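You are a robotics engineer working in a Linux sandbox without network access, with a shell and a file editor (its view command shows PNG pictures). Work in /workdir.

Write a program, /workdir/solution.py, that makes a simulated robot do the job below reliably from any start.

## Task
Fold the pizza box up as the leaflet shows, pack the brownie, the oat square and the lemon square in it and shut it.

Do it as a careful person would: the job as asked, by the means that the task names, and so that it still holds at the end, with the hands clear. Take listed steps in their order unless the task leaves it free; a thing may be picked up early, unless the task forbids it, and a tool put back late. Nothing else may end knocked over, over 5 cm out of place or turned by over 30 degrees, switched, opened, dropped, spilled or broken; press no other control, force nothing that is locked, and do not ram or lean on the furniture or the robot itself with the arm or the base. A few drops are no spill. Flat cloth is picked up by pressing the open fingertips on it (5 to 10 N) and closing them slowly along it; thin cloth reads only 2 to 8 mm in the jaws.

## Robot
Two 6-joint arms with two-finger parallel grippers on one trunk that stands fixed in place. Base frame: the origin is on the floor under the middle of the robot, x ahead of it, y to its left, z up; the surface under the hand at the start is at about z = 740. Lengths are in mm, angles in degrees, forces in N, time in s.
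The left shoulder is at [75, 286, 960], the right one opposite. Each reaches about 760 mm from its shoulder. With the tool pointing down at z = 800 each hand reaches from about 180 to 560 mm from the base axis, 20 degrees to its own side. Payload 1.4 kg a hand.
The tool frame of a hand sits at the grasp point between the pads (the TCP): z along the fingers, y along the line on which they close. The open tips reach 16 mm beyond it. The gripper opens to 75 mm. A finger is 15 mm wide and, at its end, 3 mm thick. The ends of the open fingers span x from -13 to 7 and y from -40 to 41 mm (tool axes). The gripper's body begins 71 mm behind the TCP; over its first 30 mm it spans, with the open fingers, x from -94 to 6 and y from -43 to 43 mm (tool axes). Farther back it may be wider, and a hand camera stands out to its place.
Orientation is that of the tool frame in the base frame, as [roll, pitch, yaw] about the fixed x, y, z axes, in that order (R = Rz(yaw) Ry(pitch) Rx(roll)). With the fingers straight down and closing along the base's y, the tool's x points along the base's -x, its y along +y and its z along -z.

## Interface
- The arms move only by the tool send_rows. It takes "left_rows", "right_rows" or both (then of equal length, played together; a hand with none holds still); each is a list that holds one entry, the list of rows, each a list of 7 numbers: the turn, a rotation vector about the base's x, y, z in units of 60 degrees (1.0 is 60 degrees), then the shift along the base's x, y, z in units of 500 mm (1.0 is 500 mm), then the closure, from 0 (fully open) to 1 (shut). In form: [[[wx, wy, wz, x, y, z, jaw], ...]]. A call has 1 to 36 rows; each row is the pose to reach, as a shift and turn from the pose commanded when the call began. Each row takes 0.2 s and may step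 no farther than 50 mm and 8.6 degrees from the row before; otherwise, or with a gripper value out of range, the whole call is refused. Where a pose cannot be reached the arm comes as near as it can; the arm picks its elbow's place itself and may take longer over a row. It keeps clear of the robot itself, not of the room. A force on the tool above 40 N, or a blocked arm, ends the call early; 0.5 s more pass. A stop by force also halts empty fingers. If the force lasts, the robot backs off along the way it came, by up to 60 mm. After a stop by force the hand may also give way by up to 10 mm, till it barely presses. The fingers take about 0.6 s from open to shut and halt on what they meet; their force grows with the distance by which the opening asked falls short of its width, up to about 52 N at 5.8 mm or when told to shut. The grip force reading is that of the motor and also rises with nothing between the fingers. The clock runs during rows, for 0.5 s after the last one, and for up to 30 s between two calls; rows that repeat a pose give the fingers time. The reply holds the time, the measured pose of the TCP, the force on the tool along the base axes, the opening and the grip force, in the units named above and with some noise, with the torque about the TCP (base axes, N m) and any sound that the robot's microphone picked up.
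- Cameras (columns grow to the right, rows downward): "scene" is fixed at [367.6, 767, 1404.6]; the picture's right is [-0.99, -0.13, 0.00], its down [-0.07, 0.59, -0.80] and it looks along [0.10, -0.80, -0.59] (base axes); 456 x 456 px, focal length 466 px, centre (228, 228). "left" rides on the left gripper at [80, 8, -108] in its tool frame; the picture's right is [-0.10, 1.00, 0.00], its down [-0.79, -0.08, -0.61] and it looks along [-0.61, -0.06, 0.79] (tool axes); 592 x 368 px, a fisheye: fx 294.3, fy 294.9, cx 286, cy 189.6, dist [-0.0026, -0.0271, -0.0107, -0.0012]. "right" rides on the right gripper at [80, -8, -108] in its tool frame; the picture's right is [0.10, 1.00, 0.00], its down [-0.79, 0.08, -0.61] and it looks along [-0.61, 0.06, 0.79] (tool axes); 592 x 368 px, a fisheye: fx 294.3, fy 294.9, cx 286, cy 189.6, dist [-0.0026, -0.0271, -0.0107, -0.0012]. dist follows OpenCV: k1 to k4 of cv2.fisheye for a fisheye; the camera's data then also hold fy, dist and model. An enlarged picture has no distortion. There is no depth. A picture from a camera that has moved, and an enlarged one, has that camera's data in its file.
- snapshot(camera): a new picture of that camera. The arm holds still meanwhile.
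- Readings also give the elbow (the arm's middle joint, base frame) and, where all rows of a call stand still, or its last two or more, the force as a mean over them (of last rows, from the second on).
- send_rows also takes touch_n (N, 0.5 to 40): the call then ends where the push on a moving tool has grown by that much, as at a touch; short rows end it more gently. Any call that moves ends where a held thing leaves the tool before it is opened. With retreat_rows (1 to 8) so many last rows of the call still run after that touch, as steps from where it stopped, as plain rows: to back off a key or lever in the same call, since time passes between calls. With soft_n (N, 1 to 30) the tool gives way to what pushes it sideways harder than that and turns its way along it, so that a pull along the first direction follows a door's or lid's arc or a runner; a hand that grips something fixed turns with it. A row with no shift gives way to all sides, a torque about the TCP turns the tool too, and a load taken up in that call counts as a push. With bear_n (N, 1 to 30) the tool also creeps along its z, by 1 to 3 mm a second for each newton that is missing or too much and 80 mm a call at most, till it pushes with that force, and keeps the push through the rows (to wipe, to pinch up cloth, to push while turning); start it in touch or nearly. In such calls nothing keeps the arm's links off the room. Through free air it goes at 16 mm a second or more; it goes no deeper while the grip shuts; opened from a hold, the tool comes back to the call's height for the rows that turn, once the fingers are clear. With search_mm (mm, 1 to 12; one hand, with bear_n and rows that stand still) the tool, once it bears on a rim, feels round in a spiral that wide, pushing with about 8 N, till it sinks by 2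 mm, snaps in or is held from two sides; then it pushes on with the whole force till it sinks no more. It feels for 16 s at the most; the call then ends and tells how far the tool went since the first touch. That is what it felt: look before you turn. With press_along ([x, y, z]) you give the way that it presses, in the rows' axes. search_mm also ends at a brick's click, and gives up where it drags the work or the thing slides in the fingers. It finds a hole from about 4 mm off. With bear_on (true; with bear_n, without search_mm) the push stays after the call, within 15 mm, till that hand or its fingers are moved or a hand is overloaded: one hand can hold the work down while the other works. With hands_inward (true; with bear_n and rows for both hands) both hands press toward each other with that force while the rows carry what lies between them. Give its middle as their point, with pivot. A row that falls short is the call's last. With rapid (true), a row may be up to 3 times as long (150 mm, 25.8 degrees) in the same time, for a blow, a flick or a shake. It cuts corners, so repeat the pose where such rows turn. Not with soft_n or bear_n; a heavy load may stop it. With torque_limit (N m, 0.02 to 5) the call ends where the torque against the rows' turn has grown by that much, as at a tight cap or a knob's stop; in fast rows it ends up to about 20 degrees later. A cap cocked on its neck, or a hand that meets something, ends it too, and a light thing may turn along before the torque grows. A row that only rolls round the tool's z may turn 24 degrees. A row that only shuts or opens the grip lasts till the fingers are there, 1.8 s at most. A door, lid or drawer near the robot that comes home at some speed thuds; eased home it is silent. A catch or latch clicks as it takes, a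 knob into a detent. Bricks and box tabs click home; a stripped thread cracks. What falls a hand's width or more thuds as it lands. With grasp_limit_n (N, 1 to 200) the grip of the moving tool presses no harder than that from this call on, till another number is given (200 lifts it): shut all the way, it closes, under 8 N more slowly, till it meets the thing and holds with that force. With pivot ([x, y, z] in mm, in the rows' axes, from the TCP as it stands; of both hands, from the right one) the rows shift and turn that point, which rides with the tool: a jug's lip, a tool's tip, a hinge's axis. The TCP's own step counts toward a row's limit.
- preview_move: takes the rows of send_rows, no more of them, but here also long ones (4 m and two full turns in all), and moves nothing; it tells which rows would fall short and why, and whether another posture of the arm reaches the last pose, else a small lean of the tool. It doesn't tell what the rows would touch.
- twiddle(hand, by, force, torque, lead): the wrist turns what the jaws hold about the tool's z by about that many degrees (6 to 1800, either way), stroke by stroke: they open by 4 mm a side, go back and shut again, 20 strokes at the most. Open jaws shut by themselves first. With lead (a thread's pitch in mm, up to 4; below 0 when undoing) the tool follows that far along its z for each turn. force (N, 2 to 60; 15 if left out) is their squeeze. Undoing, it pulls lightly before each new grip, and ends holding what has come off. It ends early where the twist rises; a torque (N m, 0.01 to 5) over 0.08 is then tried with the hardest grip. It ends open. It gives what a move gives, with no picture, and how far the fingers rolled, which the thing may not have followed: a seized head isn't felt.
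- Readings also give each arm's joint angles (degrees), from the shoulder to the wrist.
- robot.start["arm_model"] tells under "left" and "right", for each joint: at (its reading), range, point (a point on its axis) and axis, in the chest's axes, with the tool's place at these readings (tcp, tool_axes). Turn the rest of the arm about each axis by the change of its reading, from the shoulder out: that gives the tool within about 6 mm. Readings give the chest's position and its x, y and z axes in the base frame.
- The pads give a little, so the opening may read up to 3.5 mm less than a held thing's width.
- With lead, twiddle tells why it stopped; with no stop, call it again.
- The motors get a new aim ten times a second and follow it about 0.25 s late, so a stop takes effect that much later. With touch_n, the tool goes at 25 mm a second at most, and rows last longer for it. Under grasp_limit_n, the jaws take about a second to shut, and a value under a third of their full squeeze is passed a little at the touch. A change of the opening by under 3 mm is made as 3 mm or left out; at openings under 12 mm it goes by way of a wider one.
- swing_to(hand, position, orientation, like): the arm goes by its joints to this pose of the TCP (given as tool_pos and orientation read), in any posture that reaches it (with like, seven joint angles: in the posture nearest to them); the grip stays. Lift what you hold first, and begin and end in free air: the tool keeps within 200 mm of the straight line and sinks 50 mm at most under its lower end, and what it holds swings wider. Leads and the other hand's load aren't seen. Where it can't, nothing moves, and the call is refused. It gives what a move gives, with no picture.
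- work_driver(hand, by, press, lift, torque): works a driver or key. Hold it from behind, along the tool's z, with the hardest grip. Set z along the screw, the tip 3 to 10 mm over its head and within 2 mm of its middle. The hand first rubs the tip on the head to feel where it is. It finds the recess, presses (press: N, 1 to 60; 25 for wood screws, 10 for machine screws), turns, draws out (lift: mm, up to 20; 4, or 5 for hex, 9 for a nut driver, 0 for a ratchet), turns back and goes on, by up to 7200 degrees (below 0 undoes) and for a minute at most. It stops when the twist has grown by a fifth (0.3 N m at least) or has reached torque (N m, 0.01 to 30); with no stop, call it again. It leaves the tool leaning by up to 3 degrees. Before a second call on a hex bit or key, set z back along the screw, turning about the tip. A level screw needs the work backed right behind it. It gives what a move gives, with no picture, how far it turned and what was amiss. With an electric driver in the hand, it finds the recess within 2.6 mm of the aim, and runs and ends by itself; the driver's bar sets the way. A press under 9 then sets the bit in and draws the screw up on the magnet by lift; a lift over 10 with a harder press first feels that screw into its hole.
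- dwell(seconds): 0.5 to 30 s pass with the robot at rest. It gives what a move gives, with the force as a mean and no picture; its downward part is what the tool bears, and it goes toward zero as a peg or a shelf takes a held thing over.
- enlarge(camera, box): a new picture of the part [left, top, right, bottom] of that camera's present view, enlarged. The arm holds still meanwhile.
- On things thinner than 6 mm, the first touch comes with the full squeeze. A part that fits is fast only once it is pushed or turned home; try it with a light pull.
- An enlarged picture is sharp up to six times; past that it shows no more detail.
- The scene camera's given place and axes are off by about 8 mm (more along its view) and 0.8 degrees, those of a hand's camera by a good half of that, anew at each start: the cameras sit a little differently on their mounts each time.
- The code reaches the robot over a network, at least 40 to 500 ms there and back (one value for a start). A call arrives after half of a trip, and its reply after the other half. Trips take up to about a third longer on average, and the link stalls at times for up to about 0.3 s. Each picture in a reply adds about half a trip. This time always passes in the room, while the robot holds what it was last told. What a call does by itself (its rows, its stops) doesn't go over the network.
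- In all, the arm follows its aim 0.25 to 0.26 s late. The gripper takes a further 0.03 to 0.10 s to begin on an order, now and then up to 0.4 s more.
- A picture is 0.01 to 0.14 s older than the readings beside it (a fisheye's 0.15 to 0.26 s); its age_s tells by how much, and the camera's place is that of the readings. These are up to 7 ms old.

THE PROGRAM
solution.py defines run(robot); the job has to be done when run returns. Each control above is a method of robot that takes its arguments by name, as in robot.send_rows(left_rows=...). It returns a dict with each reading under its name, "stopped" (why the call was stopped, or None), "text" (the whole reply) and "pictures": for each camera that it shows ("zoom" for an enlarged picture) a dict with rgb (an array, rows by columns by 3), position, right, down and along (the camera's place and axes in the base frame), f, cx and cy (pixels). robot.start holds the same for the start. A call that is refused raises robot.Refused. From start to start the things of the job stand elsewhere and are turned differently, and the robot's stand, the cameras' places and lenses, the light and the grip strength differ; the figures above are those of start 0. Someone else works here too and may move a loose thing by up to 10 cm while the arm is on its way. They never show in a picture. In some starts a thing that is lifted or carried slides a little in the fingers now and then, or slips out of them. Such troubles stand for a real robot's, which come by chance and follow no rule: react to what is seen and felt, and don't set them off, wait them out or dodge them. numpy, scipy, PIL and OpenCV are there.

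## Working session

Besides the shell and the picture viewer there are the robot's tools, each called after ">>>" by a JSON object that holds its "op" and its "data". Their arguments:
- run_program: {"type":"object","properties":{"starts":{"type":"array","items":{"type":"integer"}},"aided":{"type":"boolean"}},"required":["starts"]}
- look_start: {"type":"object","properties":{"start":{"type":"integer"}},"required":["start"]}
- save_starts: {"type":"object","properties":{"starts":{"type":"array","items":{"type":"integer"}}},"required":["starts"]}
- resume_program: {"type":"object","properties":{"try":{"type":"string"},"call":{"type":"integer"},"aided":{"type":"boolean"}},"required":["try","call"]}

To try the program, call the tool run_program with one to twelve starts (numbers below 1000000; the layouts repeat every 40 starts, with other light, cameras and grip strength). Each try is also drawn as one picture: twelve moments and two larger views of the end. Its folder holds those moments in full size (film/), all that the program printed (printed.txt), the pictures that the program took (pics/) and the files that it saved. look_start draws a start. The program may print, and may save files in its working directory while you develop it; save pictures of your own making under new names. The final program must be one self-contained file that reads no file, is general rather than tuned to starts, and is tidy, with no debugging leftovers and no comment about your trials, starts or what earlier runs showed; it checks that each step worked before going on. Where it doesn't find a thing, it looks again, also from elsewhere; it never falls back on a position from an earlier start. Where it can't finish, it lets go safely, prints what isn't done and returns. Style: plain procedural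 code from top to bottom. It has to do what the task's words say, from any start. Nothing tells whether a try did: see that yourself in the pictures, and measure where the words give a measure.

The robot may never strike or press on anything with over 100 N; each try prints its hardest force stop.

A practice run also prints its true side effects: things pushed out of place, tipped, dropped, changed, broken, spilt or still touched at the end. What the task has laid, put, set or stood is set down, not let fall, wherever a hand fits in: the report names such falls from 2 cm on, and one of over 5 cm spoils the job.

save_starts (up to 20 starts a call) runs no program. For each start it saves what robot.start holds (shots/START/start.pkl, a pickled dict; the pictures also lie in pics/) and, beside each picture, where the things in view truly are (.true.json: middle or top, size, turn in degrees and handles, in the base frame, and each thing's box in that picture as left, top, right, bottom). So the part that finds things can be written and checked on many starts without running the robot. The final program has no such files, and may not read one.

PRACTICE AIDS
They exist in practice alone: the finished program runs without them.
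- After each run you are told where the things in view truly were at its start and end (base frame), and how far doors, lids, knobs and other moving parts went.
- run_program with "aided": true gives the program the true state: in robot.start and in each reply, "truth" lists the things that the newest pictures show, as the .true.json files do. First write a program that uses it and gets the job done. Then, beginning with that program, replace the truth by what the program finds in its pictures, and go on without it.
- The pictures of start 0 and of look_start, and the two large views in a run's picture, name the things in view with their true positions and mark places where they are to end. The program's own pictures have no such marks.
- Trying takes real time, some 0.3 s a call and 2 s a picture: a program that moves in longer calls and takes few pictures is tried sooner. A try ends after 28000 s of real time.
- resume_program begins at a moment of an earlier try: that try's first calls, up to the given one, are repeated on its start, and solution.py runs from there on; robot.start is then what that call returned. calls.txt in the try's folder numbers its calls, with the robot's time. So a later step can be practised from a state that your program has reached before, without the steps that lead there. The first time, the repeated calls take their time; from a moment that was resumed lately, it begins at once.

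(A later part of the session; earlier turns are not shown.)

>>> {"op": "run_program", "data": {"starts": [257,258,246,241,243,250,252,254,260,267], "aided": false}}

```text
start 257: the program ran to its end; ended at 1417 s after 566 calls; force stops 1, the hardest at 40 N; side effects: none; picture: runs/077_start257/film.png
truly, at the start (base frame, mm): pizza box middle [313.0, 240.0, 741.0], turned -108.0 degrees; brownie middle [542.0, -64.0, 761.0], turned 157.0 degrees; pizza box inside top [315.0, 239.0, 743.0], turned -108.0 degrees; oat square middle [501.0, -144.0, 761.0], turned 147.0 degrees; lemon square middle [460.0, -224.0, 761.0], turned 156.0 degrees; blue tray middle [314.0, -438.0, 755.0], turned -90.0 degrees; pizza box right side middle [283.0, 145.0, 741.0], turned to -0.0 degrees (shut 90.0, open 0.0); pizza box right back ear middle [382.0, 113.0, 741.0], turned to 0.0 degrees (shut 90.0, open 0.0); sponge rack middle [214.0, -650.0, 769.0], turned -87.0 degrees; pizza box right front ear middle [181.0, 178.0, 741.0], turned to -0.0 degrees (shut 90.0, open 0.0); soap dispenser middle [444.0, -615.0, 789.0], turned -90.0 degrees; pizza box back wall middle [414.0, 208.0, 741.0], turned to -0.0 degrees (shut 90.0, open 0.0); pizza box front wall middle [213.0, 272.0, 741.0], turned to -0.0 degrees (shut 90.0, open 0.0); pizza box wall top middle [188.0, 280.0, 741.0], turned to -0.0 degrees (shut 90.0, open 0.0); tidy base middle [324.0, -700.0, 754.0], turned -90.0 degrees; pizza box right lid wing middle [484.0, 90.0, 741.0], turned to 0.0 degrees (shut 90.0, open 0.0)
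truly, at the end (base frame, mm): pizza box inside top [390.0, 152.0, 743.0], turned -84.0 degrees; carbon cartridge middle [289.0, 445.0, 790.0], turned -90.0 degrees; mineral cartridge middle [374.0, 445.0, 790.0], turned -90.0 degrees; blue tray middle [314.0, -438.0, 755.0], turned -90.0 degrees; sediment cartridge middle [459.0, 445.0, 790.0], turned -90.0 degrees; gooseneck spout middle [551.0, 445.0, 841.0], turned -90.0 degrees; pizza box left side middle [380.0, 228.0, 765.0], turned to 89.5 degrees (shut 90.0, open 0.0); pizza box left lid wing middle [383.0, 224.0, 766.0], turned to 87.7 degrees (shut 90.0, open 0.0); filter base middle [410.0, 685.0, 774.0], turned -90.0 degrees; pizza box wall top middle [310.0, 144.0, 789.0], turned to 77.0 degrees (shut 90.0, open 0.0); pizza box inner wall middle [314.0, 144.0, 767.0], turned to 101.9 degrees (shut 90.0, open 0.0); pizza box front wall middle [307.0, 143.0, 765.0], turned to 89.6 degrees (shut 90.0, open 0.0); serving board middle [501.0, -144.0, 746.0], turned 153.0 degrees; sponge rack middle [214.0, -650.0, 769.0], turned -87.0 degrees; soap dispenser middle [444.0, -615.0, 789.0], turned -90.0 degrees; pizza box lid flap middle [322.0, 145.0, 762.0], turned to 103.3 degrees (shut 90.0, open 0.0)
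truly, parts that move: pizza box right side turns from 90 (shut) to 0 (open) degrees: -0 at the start, -0 to 150.6 on the way, 89.7 at the end; pizza box right back ear turns from 90 (shut) to 0 (open) degrees: 0 at the start, -35.8 to 164.6 on the way, 93.5 at the end; pizza box right front ear turns from 90 (shut) to 0 (open) degrees: -0 at the start, -35.2 to 163.9 on the way, 89.6 at the end; pizza box back wall turns from 90 (shut) to 0 (open) degrees: -0 at the start, -1.8 to 90.5 on the way, 90.5 at the end; pizza box front wall turns from 90 (shut) to 0 (open) degrees: -0 at the start, -0.1 to 90.6 on the way, 89.6 at the end; pizza box wall top turns from 90 (shut) to 0 (open) degrees: -0 at the start, -0.1 to 80.8 on the way, 77 at the end; pizza box right lid wing turns from 90 (shut) to 0 (open) degrees: 0 at the start, 0 to 110.1 on the way, 87.7 at the end; pizza box left side turns from 90 (shut) to 0 (open) degrees: -0 at the start, -0 to 150 on the way, 89.5 at the end

start 258: the program ran to its end; ended at 1964 s after 737 calls; force stops 0; side effects: none; picture: runs/077_start258/film.png
truly, at the start (base frame, mm): pizza box middle [446.0, 228.0, 741.0], turned -88.0 degrees; brownie middle [457.0, -174.0, 761.0], turned -20.0 degrees; pizza box inside top [448.0, 228.0, 743.0], turned -88.0 degrees; oat square middle [494.0, -92.0, 761.0], turned -30.0 degrees; lemon square middle [531.0, -10.0, 761.0], turned -21.0 degrees; pizza box front wall middle [341.0, 224.0, 741.0], turned to -0.0 degrees (shut 90.0, open 0.0); pizza box right front ear middle [343.0, 124.0, 741.0], turned to -0.0 degrees (shut 90.0, open 0.0); pizza box wall top middle [314.0, 223.0, 741.0], turned to -0.0 degrees (shut 90.0, open 0.0); pizza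 box inner wall middle [288.0, 222.0, 741.0], turned to -0.0 degrees (shut 90.0, open 0.0); pizza box right side middle [450.0, 128.0, 741.0], turned to -0.0 degrees (shut 90.0, open 0.0); pizza box left front ear middle [335.0, 324.0, 741.0], turned to -0.0 degrees (shut 90.0, open 0.0); pizza box left side middle [442.0, 328.0, 741.0], turned to -0.0 degrees (shut 90.0, open 0.0); pizza box back wall middle [552.0, 232.0, 741.0], turned to -0.0 degrees (shut 90.0, open 0.0); pizza box right back ear middle [555.0, 132.0, 741.0], turned to 0.0 degrees (shut 90.0, open 0.0); pizza box left back ear middle [547.0, 332.0, 741.0], turned to 0.0 degrees (shut 90.0, open 0.0); carbon cartridge middle [439.0, 445.0, 790.0], turned -90.0 degrees
truly, at the end (base frame, mm): pizza box middle [419.0, 152.0, 741.0], turned -91.0 degrees; carbon cartridge middle [439.0, 445.0, 790.0], turned -90.0 degrees; seal ring middle [399.0, 593.0, 762.0], turned -90.0 degrees; blue tray middle [464.0, -438.0, 755.0], turned -90.0 degrees; mineral cartridge middle [524.0, 445.0, 790.0], turned -90.0 degrees; seal ring middle [399.0, 685.0, 762.0], turned -90.0 degrees; pizza box left side middle [419.0, 229.0, 765.0], turned to 89.6 degrees (shut 90.0, open 0.0); seal board middle [399.0, 685.0, 750.0], turned -90.0 degrees; pizza box left lid wing middle [422.0, 225.0, 766.0], turned to 87.7 degrees (shut 90.0, open 0.0); pizza box wall top middle [340.0, 153.0, 789.0], turned to 78.8 degrees (shut 90.0, open 0.0); pizza box front wall middle [337.0, 153.0, 765.0], turned to 89.5 degrees (shut 90.0, open 0.0); pizza box inner wall middle [344.0, 153.0, 767.0], turned to 100.1 degrees (shut 90.0, open 0.0); pizza box lid flap middle [352.0, 153.0, 762.0], turned to 103.2 degrees (shut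 90.0, open 0.0); pizza box lid middle [423.0, 152.0, 785.0], turned to 92.3 degrees (shut 90.0, open 0.0); sediment cartridge middle [609.0, 445.0, 790.0], turned -90.0 degrees; sponge rack middle [364.0, -650.0, 769.0], turned -87.0 degrees
truly, parts that move: pizza box front wall turns from 90 (shut) to 0 (open) degrees: -0 at the start, -0.1 to 90.9 on the way, 89.5 at the end; pizza box right front ear turns from 90 (shut) to 0 (open) degrees: -0 at the start, -10.1 to 164.5 on the way, 89.6 at the end; pizza box wall top turns from 90 (shut) to 0 (open) degrees: -0 at the start, -0.2 to 91.8 on the way, 78.8 at the end; pizza box inner wall turns from 90 (shut) to 0 (open) degrees: -0 at the start, -0.1 to 105.8 on the way, 100.1 at the end; pizza box right side turns from 90 (shut) to 0 (open) degrees: -0 at the start, -0 to 139.7 on the way, 89.6 at the end; pizza box left front ear turns from 90 (shut) to 0 (open) degrees: -0 at the start, -18.9 to 164 on the way, 89.6 at the end; pizza box left side turns from 90 (shut) to 0 (open) degrees: -0 at the start, -0 to 144.2 on the way, 89.6 at the end; pizza box back wall turns from 90 (shut) to 0 (open) degrees: -0 at the start, -1.9 to 90.6 on the way, 90.6 at the end

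start 246: the program ran to its end; ended at 1262 s after 479 calls; force stops 0; side effects: none; picture: runs/077_start246/film.png
truly, at the start (base frame, mm): pizza box middle [326.0, 218.0, 741.0], turned -101.0 degrees; brownie middle [481.0, -153.0, 761.0], turned 46.0 degrees; pizza box inside top [328.0, 217.0, 743.0], turned -101.0 degrees; oat square middle [420.0, -86.0, 761.0], turned 36.0 degrees; lemon square middle [359.0, -20.0, 761.0], turned 45.0 degrees; blue tray middle [314.0, -438.0, 755.0], turned -90.0 degrees; pizza box left side middle [345.0, 316.0, 741.0], turned to -0.0 degrees (shut 90.0, open 0.0); pizza box front wall middle [223.0, 237.0, 741.0], turned to -0.0 degrees (shut 90.0, open 0.0); pizza box right side middle [307.0, 119.0, 741.0], turned to -0.0 degrees (shut 90.0, open 0.0); pizza box back wall middle [429.0, 198.0, 741.0], turned to -0.0 degrees (shut 90.0, open 0.0); pizza box wall top middle [196.0, 242.0, 741.0], turned to -0.0 degrees (shut 90.0, open 0.0); pizza box left front ear middle [239.0, 336.0, 741.0], turned to -0.0 degrees (shut 90.0, open 0.0); pizza box left back ear middle [448.0, 296.0, 741.0], turned to 0.0 degrees (shut 90.0, open 0.0); pizza box right front ear middle [202.0, 140.0, 741.0], turned to -0.0 degrees (shut 90.0, open 0.0); carbon cartridge middle [289.0, 445.0, 790.0], turned -90.0 degrees; pizza box inner wall middle [170.0, 247.0, 741.0], turned to 0.0 degrees (shut 90.0, open 0.0)
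truly, at the end (base frame, mm): pizza box middle [304.0, 82.0, 741.0], turned -44.0 degrees; brownie middle [354.0, 73.0, 752.0], turned 136.0 degrees; pizza box inside top [305.0, 83.0, 743.0], turned -44.0 degrees; oat square middle [293.0, 132.0, 752.0], turned 45.0 degrees; lemon square middle [284.0, 60.0, 752.0], turned 136.0 degrees; pizza box left lid wing middle [321.0, 226.0, 856.0], turned to 27.3 degrees (shut 90.0, open 0.0); pizza box lid flap middle [383.0, 163.0, 925.0], turned to 103.2 degrees (shut 90.0, open 0.0); pizza box lid middle [390.0, 170.0, 852.0], turned to 36.8 degrees (shut 90.0, open 0.0); carbon cartridge middle [289.0, 445.0, 790.0], turned -90.0 degrees; mineral cartridge middle [374.0, 445.0, 790.0], turned -90.0 degrees; blue tray middle [314.0, -438.0, 755.0], turned -90.0 degrees; sediment cartridge middle [459.0, 445.0, 790.0], turned -90.0 degrees; pizza box right lid wing middle [432.0, 106.0, 857.0], turned to 81.6 degrees (shut 90.0, open 0.0); pizza box left back ear middle [320.0, 171.0, 766.0], turned to 94.7 degrees (shut 90.0, open 0.0); gooseneck spout middle [550.0, 445.0, 841.0], turned -90.0 degrees; pizza box back wall middle [372.0, 152.0, 759.0], turned to 46.2 degrees (shut 90.0, open 0.0)
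truly, parts that move: pizza box left side turns from 90 (shut) to 0 (open) degrees: -0 at the start, -0 to 153.5 on the way, 88.6 at the end; pizza box front wall turns from 90 (shut) to 0 (open) degrees: -0 at the start, -0.1 to 90.6 on the way, 89.5 at the end; pizza box right side turns from 90 (shut) to 0 (open) degrees: -0 at the start, -0 to 155.3 on the way, 88.9 at the end; pizza box back wall turns from 90 (shut) to 0 (open) degrees: -0 at the start, -1.7 to 77.9 on the way, 46.2 at the end; pizza box wall top turns from 90 (shut) to 0 (open) degrees: -0 at the start, -0.1 to 86.6 on the way, 78.7 at the end; pizza box left front ear turns from 90 (shut) to 0 (open) degrees: -0 at the start, -44.5 to 164.4 on the way, 89.9 at the end; pizza box left back ear turns from 90 (shut) to 0 (open) degrees: 0 at the start, -45 to 165 on the way, 94.7 at the end; pizza box right front ear turns from 90 (shut) to 0 (open) degrees: -0 at the start, -50.7 to 165.3 on the way, 89.6 at the end

start 241: the program ran to its end; ended at 1312 s after 539 calls; force stops 2, the hardest at 40 N; side effects: none; picture: runs/077_start241/film.png
truly, at the start (base frame, mm): pizza box middle [383.0, 165.0, 741.0], turned -89.0 degrees; brownie middle [553.0, -256.0, 761.0], turned 12.0 degrees; pizza box inside top [385.0, 165.0, 743.0], turned -89.0 degrees; oat square middle [540.0, -167.0, 761.0], turned 2.0 degrees; lemon square middle [527.0, -78.0, 761.0], turned 11.0 degrees; pizza box front wall middle [278.0, 164.0, 741.0], turned to -0.0 degrees (shut 90.0, open 0.0); pizza box right front ear middle [277.0, 64.0, 741.0], turned to -0.0 degrees (shut 90.0, open 0.0); pizza box wall top middle [251.0, 163.0, 741.0], turned to -0.0 degrees (shut 90.0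, open 0.0); pizza box right side middle [384.0, 65.0, 741.0], turned to -0.0 degrees (shut 90.0, open 0.0); pizza box inner wall middle [224.0, 163.0, 741.0], turned to -0.0 degrees (shut 90.0, open 0.0); pizza box left front ear middle [274.0, 264.0, 741.0], turned to -0.0 degrees (shut 90.0, open 0.0); pizza box left side middle [382.0, 265.0, 741.0], turned to -0.0 degrees (shut 90.0, open 0.0); pizza box back wall middle [488.0, 166.0, 741.0], turned to -0.0 degrees (shut 90.0, open 0.0); pizza box right back ear middle [489.0, 66.0, 741.0], turned to 0.0 degrees (shut 90.0, open 0.0); blue tray middle [414.0, -488.0, 755.0], turned -90.0 degrees; pizza box left back ear middle [486.0, 266.0, 741.0], turned to 0.0 degrees (shut 90.0, open 0.0)
truly, at the end (base frame, mm): pizza box inside top [381.0, 113.0, 743.0], turned -85.0 degrees; carbon cartridge middle [389.0, 395.0, 790.0], turned -90.0 degrees; seal ring middle [349.0, 543.0, 762.0], turned -90.0 degrees; mineral cartridge middle [474.0, 395.0, 790.0], turned -90.0 degrees; blue tray middle [414.0, -488.0, 755.0], turned -90.0 degrees; seal board middle [349.0, 635.0, 750.0], turned -90.0 degrees; pizza box left side middle [373.0, 190.0, 765.0], turned to 89.6 degrees (shut 90.0, open 0.0); pizza box left lid wing middle [376.0, 186.0, 766.0], turned to 87.7 degrees (shut 90.0, open 0.0); sediment cartridge middle [559.0, 395.0, 790.0], turned -90.0 degrees; pizza box wall top middle [301.0, 107.0, 789.0], turned to 80.0 degrees (shut 90.0, open 0.0); pizza box inner wall middle [305.0, 107.0, 766.0], turned to 99.0 degrees (shut 90.0, open 0.0); pizza box front wall middle [298.0, 107.0, 765.0], turned to 89.5 degrees (shut 90.0, open 0.0); pizza box lid flap middle [313.0, 108.0, 762.0], turned to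 103.2 degrees (shut 90.0, open 0.0); pizza box lid middle [384.0, 114.0, 785.0], turned to 92.3 degrees (shut 90.0, open 0.0); filter base middle [510.0, 635.0, 774.0], turned -90.0 degrees; serving board middle [541.0, -167.0, 746.0], turned 8.0 degrees
truly, parts that move: pizza box front wall turns from 90 (shut) to 0 (open) degrees: -0 at the start, -1.2 to 90.7 on the way, 89.5 at the end; pizza box right front ear turns from 90 (shut) to 0 (open) degrees: -0 at the start, -33 to 164 on the way, 89.6 at the end; pizza box wall top turns from 90 (shut) to 0 (open) degrees: -0 at the start, -0.1 to 90.5 on the way, 80 at the end; pizza box right side turns from 90 (shut) to 0 (open) degrees: -0 at the start, -0 to 150.2 on the way, 90 at the end; pizza box inner wall turns from 90 (shut) to 0 (open) degrees: -0 at the start, -0 to 108.7 on the way, 99 at the end; pizza box left front ear turns from 90 (shut) to 0 (open) degrees: -0 at the start, -34.9 to 165.3 on the way, 89.6 at the end; pizza box left side turns from 90 (shut) to 0 (open) degrees: -0 at the start, -0 to 150.7 on the way, 89.6 at the end; pizza box back wall turns from 90 (shut) to 0 (open) degrees: -0 at the start, -1.7 to 90.6 on the way, 90.6 at the end

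start 243: the program ran to its end; ended at 1249 s after 528 calls; force stops 2, the hardest at 40 N; side effects: none; picture: runs/077_start243/film.png
truly, at the start (base frame, mm): pizza box middle [342.0, 179.0, 741.0], turned -86.0 degrees; brownie middle [588.0, -155.0, 761.0], turned 32.0 degrees; pizza box inside top [344.0, 179.0, 743.0], turned -86.0 degrees; oat square middle [547.0, -75.0, 761.0], turned 22.0 degrees; lemon square middle [505.0, 5.0, 761.0], turned 31.0 degrees; pizza box left side middle [335.0, 279.0, 741.0], turned to -0.0 degrees (shut 90.0, open 0.0); pizza box front wall middle [237.0, 172.0, 741.0], turned to -0.0 degrees (shut 90.0, open 0.0); pizza box left front ear middle [228.0, 271.0, 741.0], turned to -0.0 degrees (shut 90.0, open 0.0); pizza box back wall middle [447.0, 186.0, 741.0], turned to -0.0 degrees (shut 90.0, open 0.0); pizza box left back ear middle [439.0, 286.0, 741.0], turned to 0.0 degrees (shut 90.0, open 0.0); pizza box wall top middle [210.0, 170.0, 741.0], turned to -0.0 degrees (shut 90.0, open 0.0); pizza box right side middle [349.0, 79.0, 741.0], turned to -0.0 degrees (shut 90.0, open 0.0); blue tray middle [364.0, -388.0, 755.0], turned -90.0 degrees; pizza box inner wall middle [184.0, 168.0, 741.0], turned to -0.0 degrees (shut 90.0, open 0.0); pizza box right front ear middle [242.0, 72.0, 741.0], turned to -0.0 degrees (shut 90.0, open 0.0); pizza box right back ear middle [453.0, 86.0, 741.0], turned to 0.0 degrees (shut 90.0, open 0.0)
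truly, at the end (base frame, mm): pizza box inside top [355.0, 148.0, 743.0], turned -96.0 degrees; carbon cartridge middle [339.0, 495.0, 790.0], turned -90.0 degrees; mineral cartridge middle [424.0, 495.0, 790.0], turned -90.0 degrees; blue tray middle [364.0, -388.0, 755.0], turned -90.0 degrees; sediment cartridge middle [509.0, 495.0, 790.0], turned -90.0 degrees; pizza box left side middle [361.0, 225.0, 765.0], turned to 89.6 degrees (shut 90.0, open 0.0); pizza box left lid wing middle [363.0, 221.0, 766.0], turned to 87.7 degrees (shut 90.0, open 0.0); sponge rack middle [264.0, -600.0, 769.0], turned -87.0 degrees; pizza box wall top middle [275.0, 156.0, 789.0], turned to 86.6 degrees (shut 90.0, open 0.0); pizza box front wall middle [272.0, 157.0, 765.0], turned to 89.4 degrees (shut 90.0, open 0.0); pizza box inner wall middle [279.0, 156.0, 766.0], turned to 92.5 degrees (shut 90.0, open 0.0); pizza box lid flap middle [287.0, 155.0, 762.0], turned to 103.2 degrees (shut 90.0, open 0.0); pizza box lid middle [358.0, 148.0, 785.0], turned to 92.3 degrees (shut 90.0, open 0.0); gooseneck spout middle [600.0, 495.0, 841.0], turned -90.0 degrees; soap dispenser middle [494.0, -565.0, 789.0], turned -90.0 degrees; filter base middle [460.0, 735.0, 774.0], turned -90.0 degrees
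truly, parts that move: pizza box left side turns from 90 (shut) to 0 (open) degrees: -0 at the start, -0 to 144 on the way, 89.6 at the end; pizza box front wall turns from 90 (shut) to 0 (open) degrees: -0 at the start, -0.1 to 90.9 on the way, 89.4 at the end; pizza box left front ear turns from 90 (shut) to 0 (open) degrees: -0 at the start, -17.3 to 164.4 on the way, 89.6 at the end; pizza box back wall turns from 90 (shut) to 0 (open) degrees: -0 at the start, -1.7 to 90.6 on the way, 90.6 at the end; pizza box left back ear turns from 90 (shut) to 0 (open) degrees: 0 at the start, -17.6 to 163.7 on the way, 93 at the end; pizza box wall top turns from 90 (shut) to 0 (open) degrees: -0 at the start, -0.1 to 92.8 on the way, 86.6 at the end; pizza box right side turns from 90 (shut) to 0 (open) degrees: -0 at the start, -0 to 146.8 on the way, 89.6 at the end; pizza box inner wall turns from 90 (shut) to 0 (open) degrees: -0 at the start, -0.1 to 111 on the way, 92.5 at the end

start 250: the program ran to its end; ended at 1365 s after 551 calls; force stops 0; side effects: none; picture: runs/077_start250/film.png
truly, at the start (base frame, mm): pizza box middle [360.0, 176.0, 741.0], turned -114.0 degrees; brownie middle [458.0, -213.0, 761.0], turned 53.0 degrees; pizza box inside top [362.0, 175.0, 743.0], turned -114.0 degrees; oat square middle [390.0, -154.0, 761.0], turned 43.0 degrees; lemon square middle [322.0, -96.0, 761.0], turned 52.0 degrees; serving board middle [390.0, -154.0, 746.0], turned 49.0 degrees; pizza box front wall middle [264.0, 218.0, 741.0], turned to -0.0 degrees (shut 90.0, open 0.0); pizza box left side middle [401.0, 268.0, 741.0], turned to -0.0 degrees (shut 90.0, open 0.0); pizza box right side middle [320.0, 84.0, 741.0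], turned to -0.0 degrees (shut 90.0, open 0.0); pizza box wall top middle [239.0, 229.0, 741.0], turned to -0.0 degrees (shut 90.0, open 0.0); pizza box back wall middle [457.0, 134.0, 741.0], turned to -0.0 degrees (shut 90.0, open 0.0); pizza box left front ear middle [302.0, 311.0, 741.0], turned to -0.0 degrees (shut 90.0, open 0.0); pizza box right front ear middle [222.0, 128.0, 741.0], turned to -0.0 degrees (shut 90.0, open 0.0); pizza box inner wall middle [215.0, 240.0, 741.0], turned to 0.0 degrees (shut 90.0, open 0.0); pizza box left back ear middle [496.0, 226.0, 741.0], turned to 0.0 degrees (shut 90.0, open 0.0); carbon cartridge middle [339.0, 395.0, 790.0], turned -90.0 degrees
truly, at the end (base frame, mm): pizza box inside top [366.0, 168.0, 743.0], turned -90.0 degrees; carbon cartridge middle [339.0, 395.0, 790.0], turned -90.0 degrees; mineral cartridge middle [424.0, 395.0, 790.0], turned -90.0 degrees; blue tray middle [364.0, -488.0, 755.0], turned -90.0 degrees; serving board middle [390.0, -154.0, 746.0], turned 49.0 degrees; sediment cartridge middle [509.0, 395.0, 790.0], turned -90.0 degrees; pizza box left side middle [365.0, 245.0, 765.0], turned to 90.0 degrees (shut 90.0, open 0.0); filter base middle [460.0, 635.0, 774.0], turned -90.0 degrees; pizza box left lid wing middle [367.0, 241.0, 766.0], turned to 87.8 degrees (shut 90.0, open 0.0); pizza box left front ear middle [286.0, 216.0, 765.0], turned to 89.6 degrees (shut 90.0, open 0.0); pizza box wall top middle [286.0, 169.0, 789.0], turned to 80.4 degrees (shut 90.0, open 0.0); pizza box front wall middle [282.0, 169.0, 765.0], turned to 89.5 degrees (shut 90.0, open 0.0); pizza box inner wall middle [290.0, 169.0, 766.0], turned to 98.6 degrees (shut 90.0, open 0.0); pizza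 box lid flap middle [298.0, 169.0, 762.0], turned to 103.2 degrees (shut 90.0, open 0.0); pizza box lid middle [369.0, 168.0, 785.0], turned to 92.3 degrees (shut 90.0, open 0.0); gooseneck spout middle [601.0, 395.0, 841.0], turned -90.0 degrees
truly, parts that move: pizza box front wall turns from 90 (shut) to 0 (open) degrees: -0 at the start, -7.4 to 90.7 on the way, 89.5 at the end; pizza box left side turns from 90 (shut) to 0 (open) degrees: -0 at the start, -0 to 151.2 on the way, 90 at the end; pizza box right side turns from 90 (shut) to 0 (open) degrees: -0 at the start, -0 to 152.2 on the way, 89.6 at the end; pizza box wall top turns from 90 (shut) to 0 (open) degrees: -0 at the start, -0.1 to 92.8 on the way, 80.4 at the end; pizza box back wall turns from 90 (shut) to 0 (open) degrees: -0 at the start, -1.7 to 89.8 on the way, 89.8 at the end; pizza box left front ear turns from 90 (shut) to 0 (open) degrees: -0 at the start, -36.7 to 163.1 on the way, 89.6 at the end; pizza box right front ear turns from 90 (shut) to 0 (open) degrees: -0 at the start, -40.4 to 166 on the way, 89.6 at the end; pizza box inner wall turns from 90 (shut) to 0 (open) degrees: 0 at the start, -0.1 to 111.3 on the way, 98.6 at the end

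start 252: the program ran to its end; ended at 1706 s after 603 calls; force stops 0; side effects: none; picture: runs/077_start252/film.png
truly, at the start (base frame, mm): pizza box middle [458.0, 67.0, 741.0], turned -74.0 degrees; brownie middle [513.0, -157.0, 761.0], turned 171.0 degrees; pizza box inside top [459.0, 67.0, 743.0], turned -74.0 degrees; oat square middle [493.0, -245.0, 761.0], turned 161.0 degrees; lemon square middle [473.0, -332.0, 761.0], turned 170.0 degrees; pizza box left front ear middle [327.0, 134.0, 741.0], turned to -0.0 degrees (shut 90.0, open 0.0); pizza box wall top middle [331.0, 31.0, 741.0], turned to -0.0 degrees (shut 90.0, open 0.0); pizza box front wall middle [356.0, 38.0, 741.0], turned to -0.0 degrees (shut 90.0, open 0.0); pizza box inner wall middle [305.0, 24.0, 741.0], turned to 0.0 degrees (shut 90.0, open 0.0); pizza box left side middle [430.0, 163.0, 741.0], turned to -0.0 degrees (shut 90.0, open 0.0); carbon cartridge middle [339.0, 295.0, 790.0], turned -90.0 degrees; pizza box right front ear middle [382.0, -59.0, 741.0], turned to -0.0 degrees (shut 90.0, open 0.0); serving board middle [493.0, -245.0, 746.0], turned 167.0 degrees; mineral cartridge middle [424.0, 295.0, 790.0], turned -90.0 degrees; pizza box right side middle [485.0, -29.0, 741.0], turned to -0.0 degrees (shut 90.0, open 0.0); pizza box left back ear middle [531.0, 192.0, 741.0], turned to 0.0 degrees (shut 90.0, open 0.0)
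truly, at the end (base frame, mm): pizza box middle [365.0, 62.0, 741.0], turned -89.0 degrees; pizza box inside top [366.0, 63.0, 743.0], turned -89.0 degrees; carbon cartridge middle [339.0, 295.0, 790.0], turned -90.0 degrees; seal ring middle [299.0, 443.0, 762.0], turned -90.0 degrees; mineral cartridge middle [424.0, 295.0, 790.0], turned -90.0 degrees; seal ring middle [299.0, 535.0, 762.0], turned -90.0 degrees; seal board middle [299.0, 535.0, 750.0], turned -90.0 degrees; sediment cartridge middle [509.0, 295.0, 790.0], turned -90.0 degrees; pizza box left side middle [363.0, 139.0, 765.0], turned to 89.5 degrees (shut 90.0, open 0.0); seal ring middle [299.0, 627.0, 762.0], turned -90.0 degrees; pizza box left lid wing middle [365.0, 135.0, 766.0], turned to 87.7 degrees (shut 90.0, open 0.0); filter base middle [460.0, 535.0, 774.0], turned -90.0 degrees; pizza box left front ear middle [285.0, 108.0, 765.0], turned to 89.6 degrees (shut 90.0, open 0.0); serving board middle [494.0, -247.0, 746.0], turned 167.0 degrees; pizza box wall top middle [286.0, 61.0, 789.0], turned to 77.5 degrees (shut 90.0, open 0.0); blue tray middle [364.0, -588.0, 755.0], turned -90.0 degrees
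truly, parts that move: pizza box left front ear turns from 90 (shut) to 0 (open) degrees: -0 at the start, -8.5 to 165.7 on the way, 89.6 at the end; pizza box wall top turns from 90 (shut) to 0 (open) degrees: -0 at the start, -0 to 92.6 on the way, 77.5 at the end; pizza box front wall turns from 90 (shut) to 0 (open) degrees: -0 at the start, -0.1 to 91.1 on the way, 89.5 at the end; pizza box inner wall turns from 90 (shut) to 0 (open) degrees: 0 at the start, 0 to 111 on the way, 101.4 at the end; pizza box left side turns from 90 (shut) to 0 (open) degrees: -0 at the start, -0 to 140.3 on the way, 89.5 at the end; pizza box right front ear turns from 90 (shut) to 0 (open) degrees: -0 at the start, -25.4 to 165.5 on the way, 89.6 at the end; pizza box right side turns from 90 (shut) to 0 (open) degrees: -0 at the start, -0 to 147.5 on the way, 89.9 at the end; pizza box left back ear turns from 90 (shut) to 0 (open) degrees: 0 at the start, -8.7 to 161 on the way, 91.2 at the end

start 254: the program ran to its end; ended at 1231 s after 497 calls; force stops 1, the hardest at 40 N; side effects: none; picture: runs/077_start254/film.png
truly, at the start (base frame, mm): pizza box middle [330.0, 206.0, 741.0], turned -61.0 degrees; brownie middle [436.0, -29.0, 761.0], turned -113.0 degrees; pizza box inside top [332.0, 207.0, 743.0], turned -61.0 degrees; oat square middle [516.0, -70.0, 761.0], turned -123.0 degrees; lemon square middle [596.0, -111.0, 761.0], turned -114.0 degrees; blue tray middle [364.0, -438.0, 755.0], turned -90.0 degrees; soap dispenser middle [494.0, -615.0, 789.0], turned -90.0 degrees; pizza box front wall middle [238.0, 156.0, 741.0], turned to -0.0 degrees (shut 90.0, open 0.0); pizza box wall top middle [214.0, 143.0, 741.0],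 turned to -0.0 degrees (shut 90.0, open 0.0); pizza box inner wall middle [191.0, 130.0, 741.0], turned to -0.0 degrees (shut 90.0, open 0.0); pizza box right front ear middle [284.0, 67.0, 741.0], turned to -0.0 degrees (shut 90.0, open 0.0); pizza box right side middle [378.0, 118.0, 741.0], turned to 0.0 degrees (shut 90.0, open 0.0); pizza box left front ear middle [188.0, 242.0, 741.0], turned to -0.0 degrees (shut 90.0, open 0.0); pizza box left side middle [282.0, 294.0, 741.0], turned to 0.0 degrees (shut 90.0, open 0.0); sponge rack middle [264.0, -650.0, 769.0], turned -87.0 degrees; tidy base middle [374.0, -700.0, 754.0], turned -90.0 degrees
truly, at the end (base frame, mm): pizza box middle [358.0, 149.0, 741.0], turned -91.0 degrees; pizza box inside top [359.0, 149.0, 743.0], turned -91.0 degrees; carbon cartridge middle [339.0, 445.0, 790.0], turned -90.0 degrees; mineral cartridge middle [424.0, 445.0, 790.0], turned -90.0 degrees; seal ring middle [299.0, 593.0, 762.0], turned -90.0 degrees; blue tray middle [364.0, -438.0, 755.0], turned -90.0 degrees; seal ring middle [299.0, 685.0, 762.0], turned -90.0 degrees; sediment cartridge middle [509.0, 451.0, 790.0], turned -89.0 degrees; seal board middle [299.0, 685.0, 750.0], turned -90.0 degrees; pizza box left side middle [359.0, 225.0, 765.0], turned to 89.5 degrees (shut 90.0, open 0.0); pizza box left lid wing middle [362.0, 221.0, 766.0], turned to 87.7 degrees (shut 90.0, open 0.0); pizza box left front ear middle [280.0, 198.0, 765.0], turned to 89.6 degrees (shut 90.0, open 0.0); pizza box wall top middle [279.0, 150.0, 789.0], turned to 86.5 degrees (shut 90.0, open 0.0); filter base middle [460.0, 685.0, 774.0], turned -90.0 degrees; pizza box front wall middle [276.0, 151.0, 765.0], turned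 to 89.4 degrees (shut 90.0, open 0.0); pizza box inner wall middle [283.0, 150.0, 766.0], turned to 92.7 degrees (shut 90.0, open 0.0)
truly, parts that move: pizza box front wall turns from 90 (shut) to 0 (open) degrees: -0 at the start, -5.1 to 90.9 on the way, 89.4 at the end; pizza box wall top turns from 90 (shut) to 0 (open) degrees: -0 at the start, -0.1 to 92.8 on the way, 86.5 at the end; pizza box inner wall turns from 90 (shut) to 0 (open) degrees: -0 at the start, -0 to 110.9 on the way, 92.7 at the end; pizza box right front ear turns from 90 (shut) to 0 (open) degrees: -0 at the start, -27.1 to 159.8 on the way, 89.6 at the end; pizza box right side turns from 90 (shut) to 0 (open) degrees: 0 at the start, 0 to 148 on the way, 89.8 at the end; pizza box left front ear turns from 90 (shut) to 0 (open) degrees: -0 at the start, -27.8 to 163.9 on the way, 89.6 at the end; pizza box left side turns from 90 (shut) to 0 (open) degrees: 0 at the start, 0 to 148.6 on the way, 89.5 at the end; pizza box back wall turns from 90 (shut) to 0 (open) degrees: 0 at the start, -1.7 to 90.5 on the way, 90.5 at the end

start 260: the program ran to its end; ended at 1267 s after 475 calls; force stops 0; side effects: none; picture: runs/077_start260/film.png
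truly, at the start (base frame, mm): pizza box middle [339.0, 153.0, 741.0], turned -100.0 degrees; brownie middle [657.0, -79.0, 761.0], turned 143.0 degrees; pizza box inside top [340.0, 153.0, 743.0], turned -100.0 degrees; oat square middle [599.0, -147.0, 761.0], turned 133.0 degrees; lemon square middle [540.0, -215.0, 761.0], turned 142.0 degrees; pizza box right side middle [321.0, 54.0, 741.0], turned to 0.0 degrees (shut 90.0, open 0.0); pizza box front wall middle [235.0, 172.0, 741.0], turned to -0.0 degrees (shut 90.0, open 0.0); pizza box right front ear middle [215.0, 74.0, 741.0], turned to -0.0 degrees (shut 90.0, open 0.0); pizza box right back ear middle [424.0, 36.0, 741.0], turned to 0.0 degrees (shut 90.0, open 0.0); pizza box wall top middle [209.0, 177.0, 741.0], turned to -0.0 degrees (shut 90.0, open 0.0); pizza box back wall middle [442.0, 134.0, 741.0], turned to -0.0 degrees (shut 90.0, open 0.0); pizza box left side middle [357.0, 251.0, 741.0], turned to -0.0 degrees (shut 90.0, open 0.0); blue tray middle [414.0, -488.0, 755.0], turned -90.0 degrees; pizza box inner wall middle [183.0, 182.0, 741.0], turned to -0.0 degrees (shut 90.0, open 0.0); pizza box left front ear middle [251.0, 271.0, 741.0], turned to -0.0 degrees (shut 90.0, open 0.0); pizza box left back ear middle [460.0, 232.0, 741.0], turned to 0.0 degrees (shut 90.0, open 0.0)
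truly, at the end (base frame, mm): pizza box inside top [364.0, 147.0, 743.0], turned -93.0 degrees; carbon cartridge middle [389.0, 395.0, 790.0], turned -90.0 degrees; mineral cartridge middle [474.0, 395.0, 790.0], turned -90.0 degrees; seal board middle [349.0, 635.0, 750.0], turned -90.0 degrees; blue tray middle [414.0, -488.0, 755.0], turned -90.0 degrees; pizza box left side middle [365.0, 224.0, 765.0], turned to 89.9 degrees (shut 90.0, open 0.0); pizza box left lid wing middle [368.0, 220.0, 766.0], turned to 87.8 degrees (shut 90.0, open 0.0); pizza box wall top middle [283.0, 151.0, 789.0], turned to 88.9 degrees (shut 90.0, open 0.0); sediment cartridge middle [559.0, 395.0, 790.0], turned -90.0 degrees; pizza box front wall middle [280.0, 151.0, 765.0], turned to 89.4 degrees (shut 90.0, open 0.0); filter base middle [510.0, 635.0, 774.0], turned -90.0 degrees; pizza box lid flap middle [296.0, 151.0, 762.0], turned to 103.2 degrees (shut 90.0, open 0.0); pizza box lid middle [366.0, 147.0, 785.0], turned to 92.3 degrees (shut 90.0, open 0.0); pizza box back wall middle [443.0, 144.0, 765.0], turned to 90.6 degrees (shut 90.0, open 0.0); sponge rack middle [314.0, -700.0, 769.0], turned -87.0 degrees; gooseneck spout middle [650.0, 395.0, 841.0], turned -90.0 degrees
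truly, parts that move: pizza box right side turns from 90 (shut) to 0 (open) degrees: 0 at the start, 0 to 149.7 on the way, 89.6 at the end; pizza box front wall turns from 90 (shut) to 0 (open) degrees: -0 at the start, -8.4 to 90.8 on the way, 89.4 at the end; pizza box right front ear turns from 90 (shut) to 0 (open) degrees: -0 at the start, -31.6 to 159.3 on the way, 89.6 at the end; pizza box right back ear turns from 90 (shut) to 0 (open) degrees: 0 at the start, -32.2 to 162.2 on the way, 92.9 at the end; pizza box wall top turns from 90 (shut) to 0 (open) degrees: -0 at the start, -0.1 to 93.4 on the way, 88.9 at the end; pizza box back wall turns from 90 (shut) to 0 (open) degrees: -0 at the start, -1.7 to 90.6 on the way, 90.6 at the end; pizza box left side turns from 90 (shut) to 0 (open) degrees: -0 at the start, -0 to 151.5 on the way, 89.9 at the end; pizza box inner wall turns from 90 (shut) to 0 (open) degrees: -0 at the start, -0 to 104 on the way, 90.2 at the end

start 267: the program ran to its end; ended at 1417 s after 568 calls; force stops 0; side effects: none; picture: runs/077_start267/film.png
truly, at the start (base frame, mm): pizza box middle [269.0, 170.0, 741.0], turned -92.0 degrees; brownie middle [481.0, -10.0, 761.0], turned 165.0 degrees; pizza box inside top [271.0, 170.0, 743.0], turned -92.0 degrees; oat square middle [451.0, -95.0, 761.0], turned 155.0 degrees; lemon square middle [421.0, -180.0, 761.0], turned 164.0 degrees; pizza box back wall middle [375.0, 167.0, 741.0], turned to -0.0 degrees (shut 90.0, open 0.0); pizza box left back ear middle [377.0, 267.0, 741.0], turned to 0.0 degrees (shut 90.0, open 0.0); pizza box right back ear middle [371.0, 67.0, 741.0], turned to 0.0 degrees (shut 90.0, open 0.0); pizza box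 left side middle [272.0, 270.0, 741.0], turned to -0.0 degrees (shut 90.0, open 0.0); serving board middle [451.0, -95.0, 746.0], turned 161.0 degrees; pizza box lid middle [475.0, 164.0, 741.0], turned to 0.0 degrees (shut 90.0, open 0.0); pizza box right side middle [267.0, 70.0, 741.0], turned to -0.0 degrees (shut 90.0, open 0.0); pizza box left lid wing middle [480.0, 254.0, 741.0], turned to 0.0 degrees (shut 90.0, open 0.0); pizza box right lid wing middle [475.0, 74.0, 741.0], turned to 0.0 degrees (shut 90.0, open 0.0); pizza box front wall middle [164.0, 173.0, 741.0], turned to -0.0 degrees (shut 90.0, open 0.0); pizza box left front ear middle [165.0, 273.0, 741.0], turned to -0.0 degrees (shut 90.0, open 0.0)
truly, at the end (base frame, mm): pizza box middle [358.0, 152.0, 741.0], turned -89.0 degrees; pizza box inside top [360.0, 152.0, 743.0], turned -89.0 degrees; carbon cartridge middle [289.0, 445.0, 790.0], turned -90.0 degrees; mineral cartridge middle [374.0, 445.0, 790.0], turned -90.0 degrees; blue tray middle [314.0, -438.0, 755.0], turned -90.0 degrees; sediment cartridge middle [459.0, 445.0, 790.0], turned -90.0 degrees; pizza box left side middle [357.0, 229.0, 765.0], turned to 89.7 degrees (shut 90.0, open 0.0); pizza box left lid wing middle [360.0, 225.0, 766.0], turned to 87.7 degrees (shut 90.0, open 0.0); gooseneck spout middle [551.0, 445.0, 841.0], turned -90.0 degrees; filter base middle [410.0, 685.0, 774.0], turned -90.0 degrees; pizza box wall top middle [280.0, 152.0, 789.0], turned to 81.8 degrees (shut 90.0, open 0.0); pizza box inner wall middle [283.0, 152.0, 766.0], turned to 97.3 degrees (shut 90.0, open 0.0); pizza box front wall middle [276.0, 152.0, 765.0], turned to 89.4 degrees (shut 90.0, open 0.0); pizza box lid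 flap middle [292.0, 152.0, 762.0], turned to 103.2 degrees (shut 90.0, open 0.0); pizza box lid middle [363.0, 152.0, 785.0], turned to 92.3 degrees (shut 90.0, open 0.0); serving board middle [452.0, -97.0, 746.0], turned 160.0 degrees
truly, parts that move: pizza box back wall turns from 90 (shut) to 0 (open) degrees: -0 at the start, -1.7 to 90.6 on the way, 90.6 at the end; pizza box left back ear turns from 90 (shut) to 0 (open) degrees: 0 at the start, -16 to 165 on the way, 93.8 at the end; pizza box right back ear turns from 90 (shut) to 0 (open) degrees: 0 at the start, -28.3 to 162.5 on the way, 92.8 at the end; pizza box left side turns from 90 (shut) to 0 (open) degrees: -0 at the start, -0 to 143.2 on the way, 89.7 at the end; pizza box lid turns from 90 (shut) to 0 (open) degrees: 0 at the start, -0.6 to 92.3 on the way, 92.3 at the end; pizza box right side turns from 90 (shut) to 0 (open) degrees: -0 at the start, -0 to 148.5 on the way, 89.6 at the end; pizza box left lid wing turns from 90 (shut) to 0 (open) degrees: 0 at the start, 0 to 109 on the way, 87.7 at the end; pizza box right lid wing turns from 90 (shut) to 0 (open) degrees: 0 at the start, 0 to 111.2 on the way, 87.7 at the end
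```

```bash
cd /workdir && for s in 257 258 241 243 250 252 254 260 267; do echo "== $s"; tail -n 2 runs/077_start$s/printed.txt | cut -c1-200; done; grep -v '^[0-9]*   \.' runs/077_start246/out.txt | tail -n 45 | cut -c1-220
```

```text
== 257
== 258
== 241
== 243
== 250
== 252
== 254
== 260
== 267
357 look r q0.75 362,150,-88 
357 planned right score 10 n3 cpu2 t934 362,150,-88
360 glance l ok -0,-2,-0
374 look l q0.77 368,151,-89 bw37 l8
374 ===== packing the cakes cpu96
383 cakes 4 419,-86,771,36 479,-152,771,48 359,-20,771,48 | true
386 look l q0.80 366,152,-89 bw36 l8
386 => plan_cake
386 planned left score 28 n1 cpu1 t1002 366,152,-89
388 cakes 1 359,-16,771,48 | true
392 glance l ok 0,0,0
398 => plan_cake
398 planned left score 14 n1 cpu0 t1024 366,152,-89
400 cakes 1 422,-87,771,36 | true
404 glance l ok 0,0,0
411 => plan_cake
411 planned right score 17 n1 cpu1 t1046 366,152,-89
414 cakes 1 480,-148,771,48 | true
418 glance r ok 0,0,0
429 cakes 2 342,150,762,0 394,195,762,6 399,112,762,0 343,91,781,6 | true
432 look r q0.74 369,150,-89 bw36 l8
432 ===== shutting the lid cpu108
432 => plan_wings
432 planned both score 15 n1 cpu1 t1084 369,150,-89
435 glance l ok 0,0,0
437 glance r ok 0,0,0
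461 look r q0.42 468,235,-49 bw90 l44 llw89 rlw89 lf105
463 look r q0.12 434,236,-61 bw42 l88 llw52 rlw61 lf105
466 look l q0.38 326,98,-134 bw6 l4 llw52 rlw59 lf105
468 look l q0.21 334,104,-137 bw84 l56 llw89 rlw89 lf105
471 look r q0.20 415,278,-112 bw90 l56 llw89 rlw89 lf105
473 look r q0.20 438,249,-57 bw61 l76 llw89 rlw89 lf105
476 look l q0.41 326,97,-134 bw71 l88 llw89 rlw89 lf105
479 look l q0.37 323,100,-135 bw6 l4 llw52 rlw61 lf105
k([[dict(k, **{wing: 89 if sum(k.values()) > 130 else rest[wing] for wing in rest})
    ~~~~^^^^^^^^^^^^^^^^^^^^^^^^^^^^^^^^^^^^^^^^^^^^^^^^^^^^^^^^^^^^^^^^^^^^^^^^^^^^^^^^^^
           for k in LID if pressed or sum(k.values()) < 170],
           ^^^^^^^^^^^^^^^^^^^^^^^^^^^^^^^^^^^^^^^^^^^^^^^^^^
          [{'lid flap': angle} for angle in [S['angles']['lid flap']] + [45, 20] * bool(pressed)]], slanted(40, range(180, 361, 30)))
          ^^^^^^^^^^^^^^^^^^^^^^^^^^^^^^^^^^^^^^^^^^^^^^^^^^^^^^^^^^^^^^^^^^^^^^^^^^^^^^^^^^^^^^^^^^^^^^^^^^^^^^^^^^^^^^^^^^^^^^^^^^^
  File "solution.py", line 968, in look
    raise Unfinished('the box cannot be seen')
<run_path>.Unfinished: the box cannot be seen

479 end t1262 cpu208 
```

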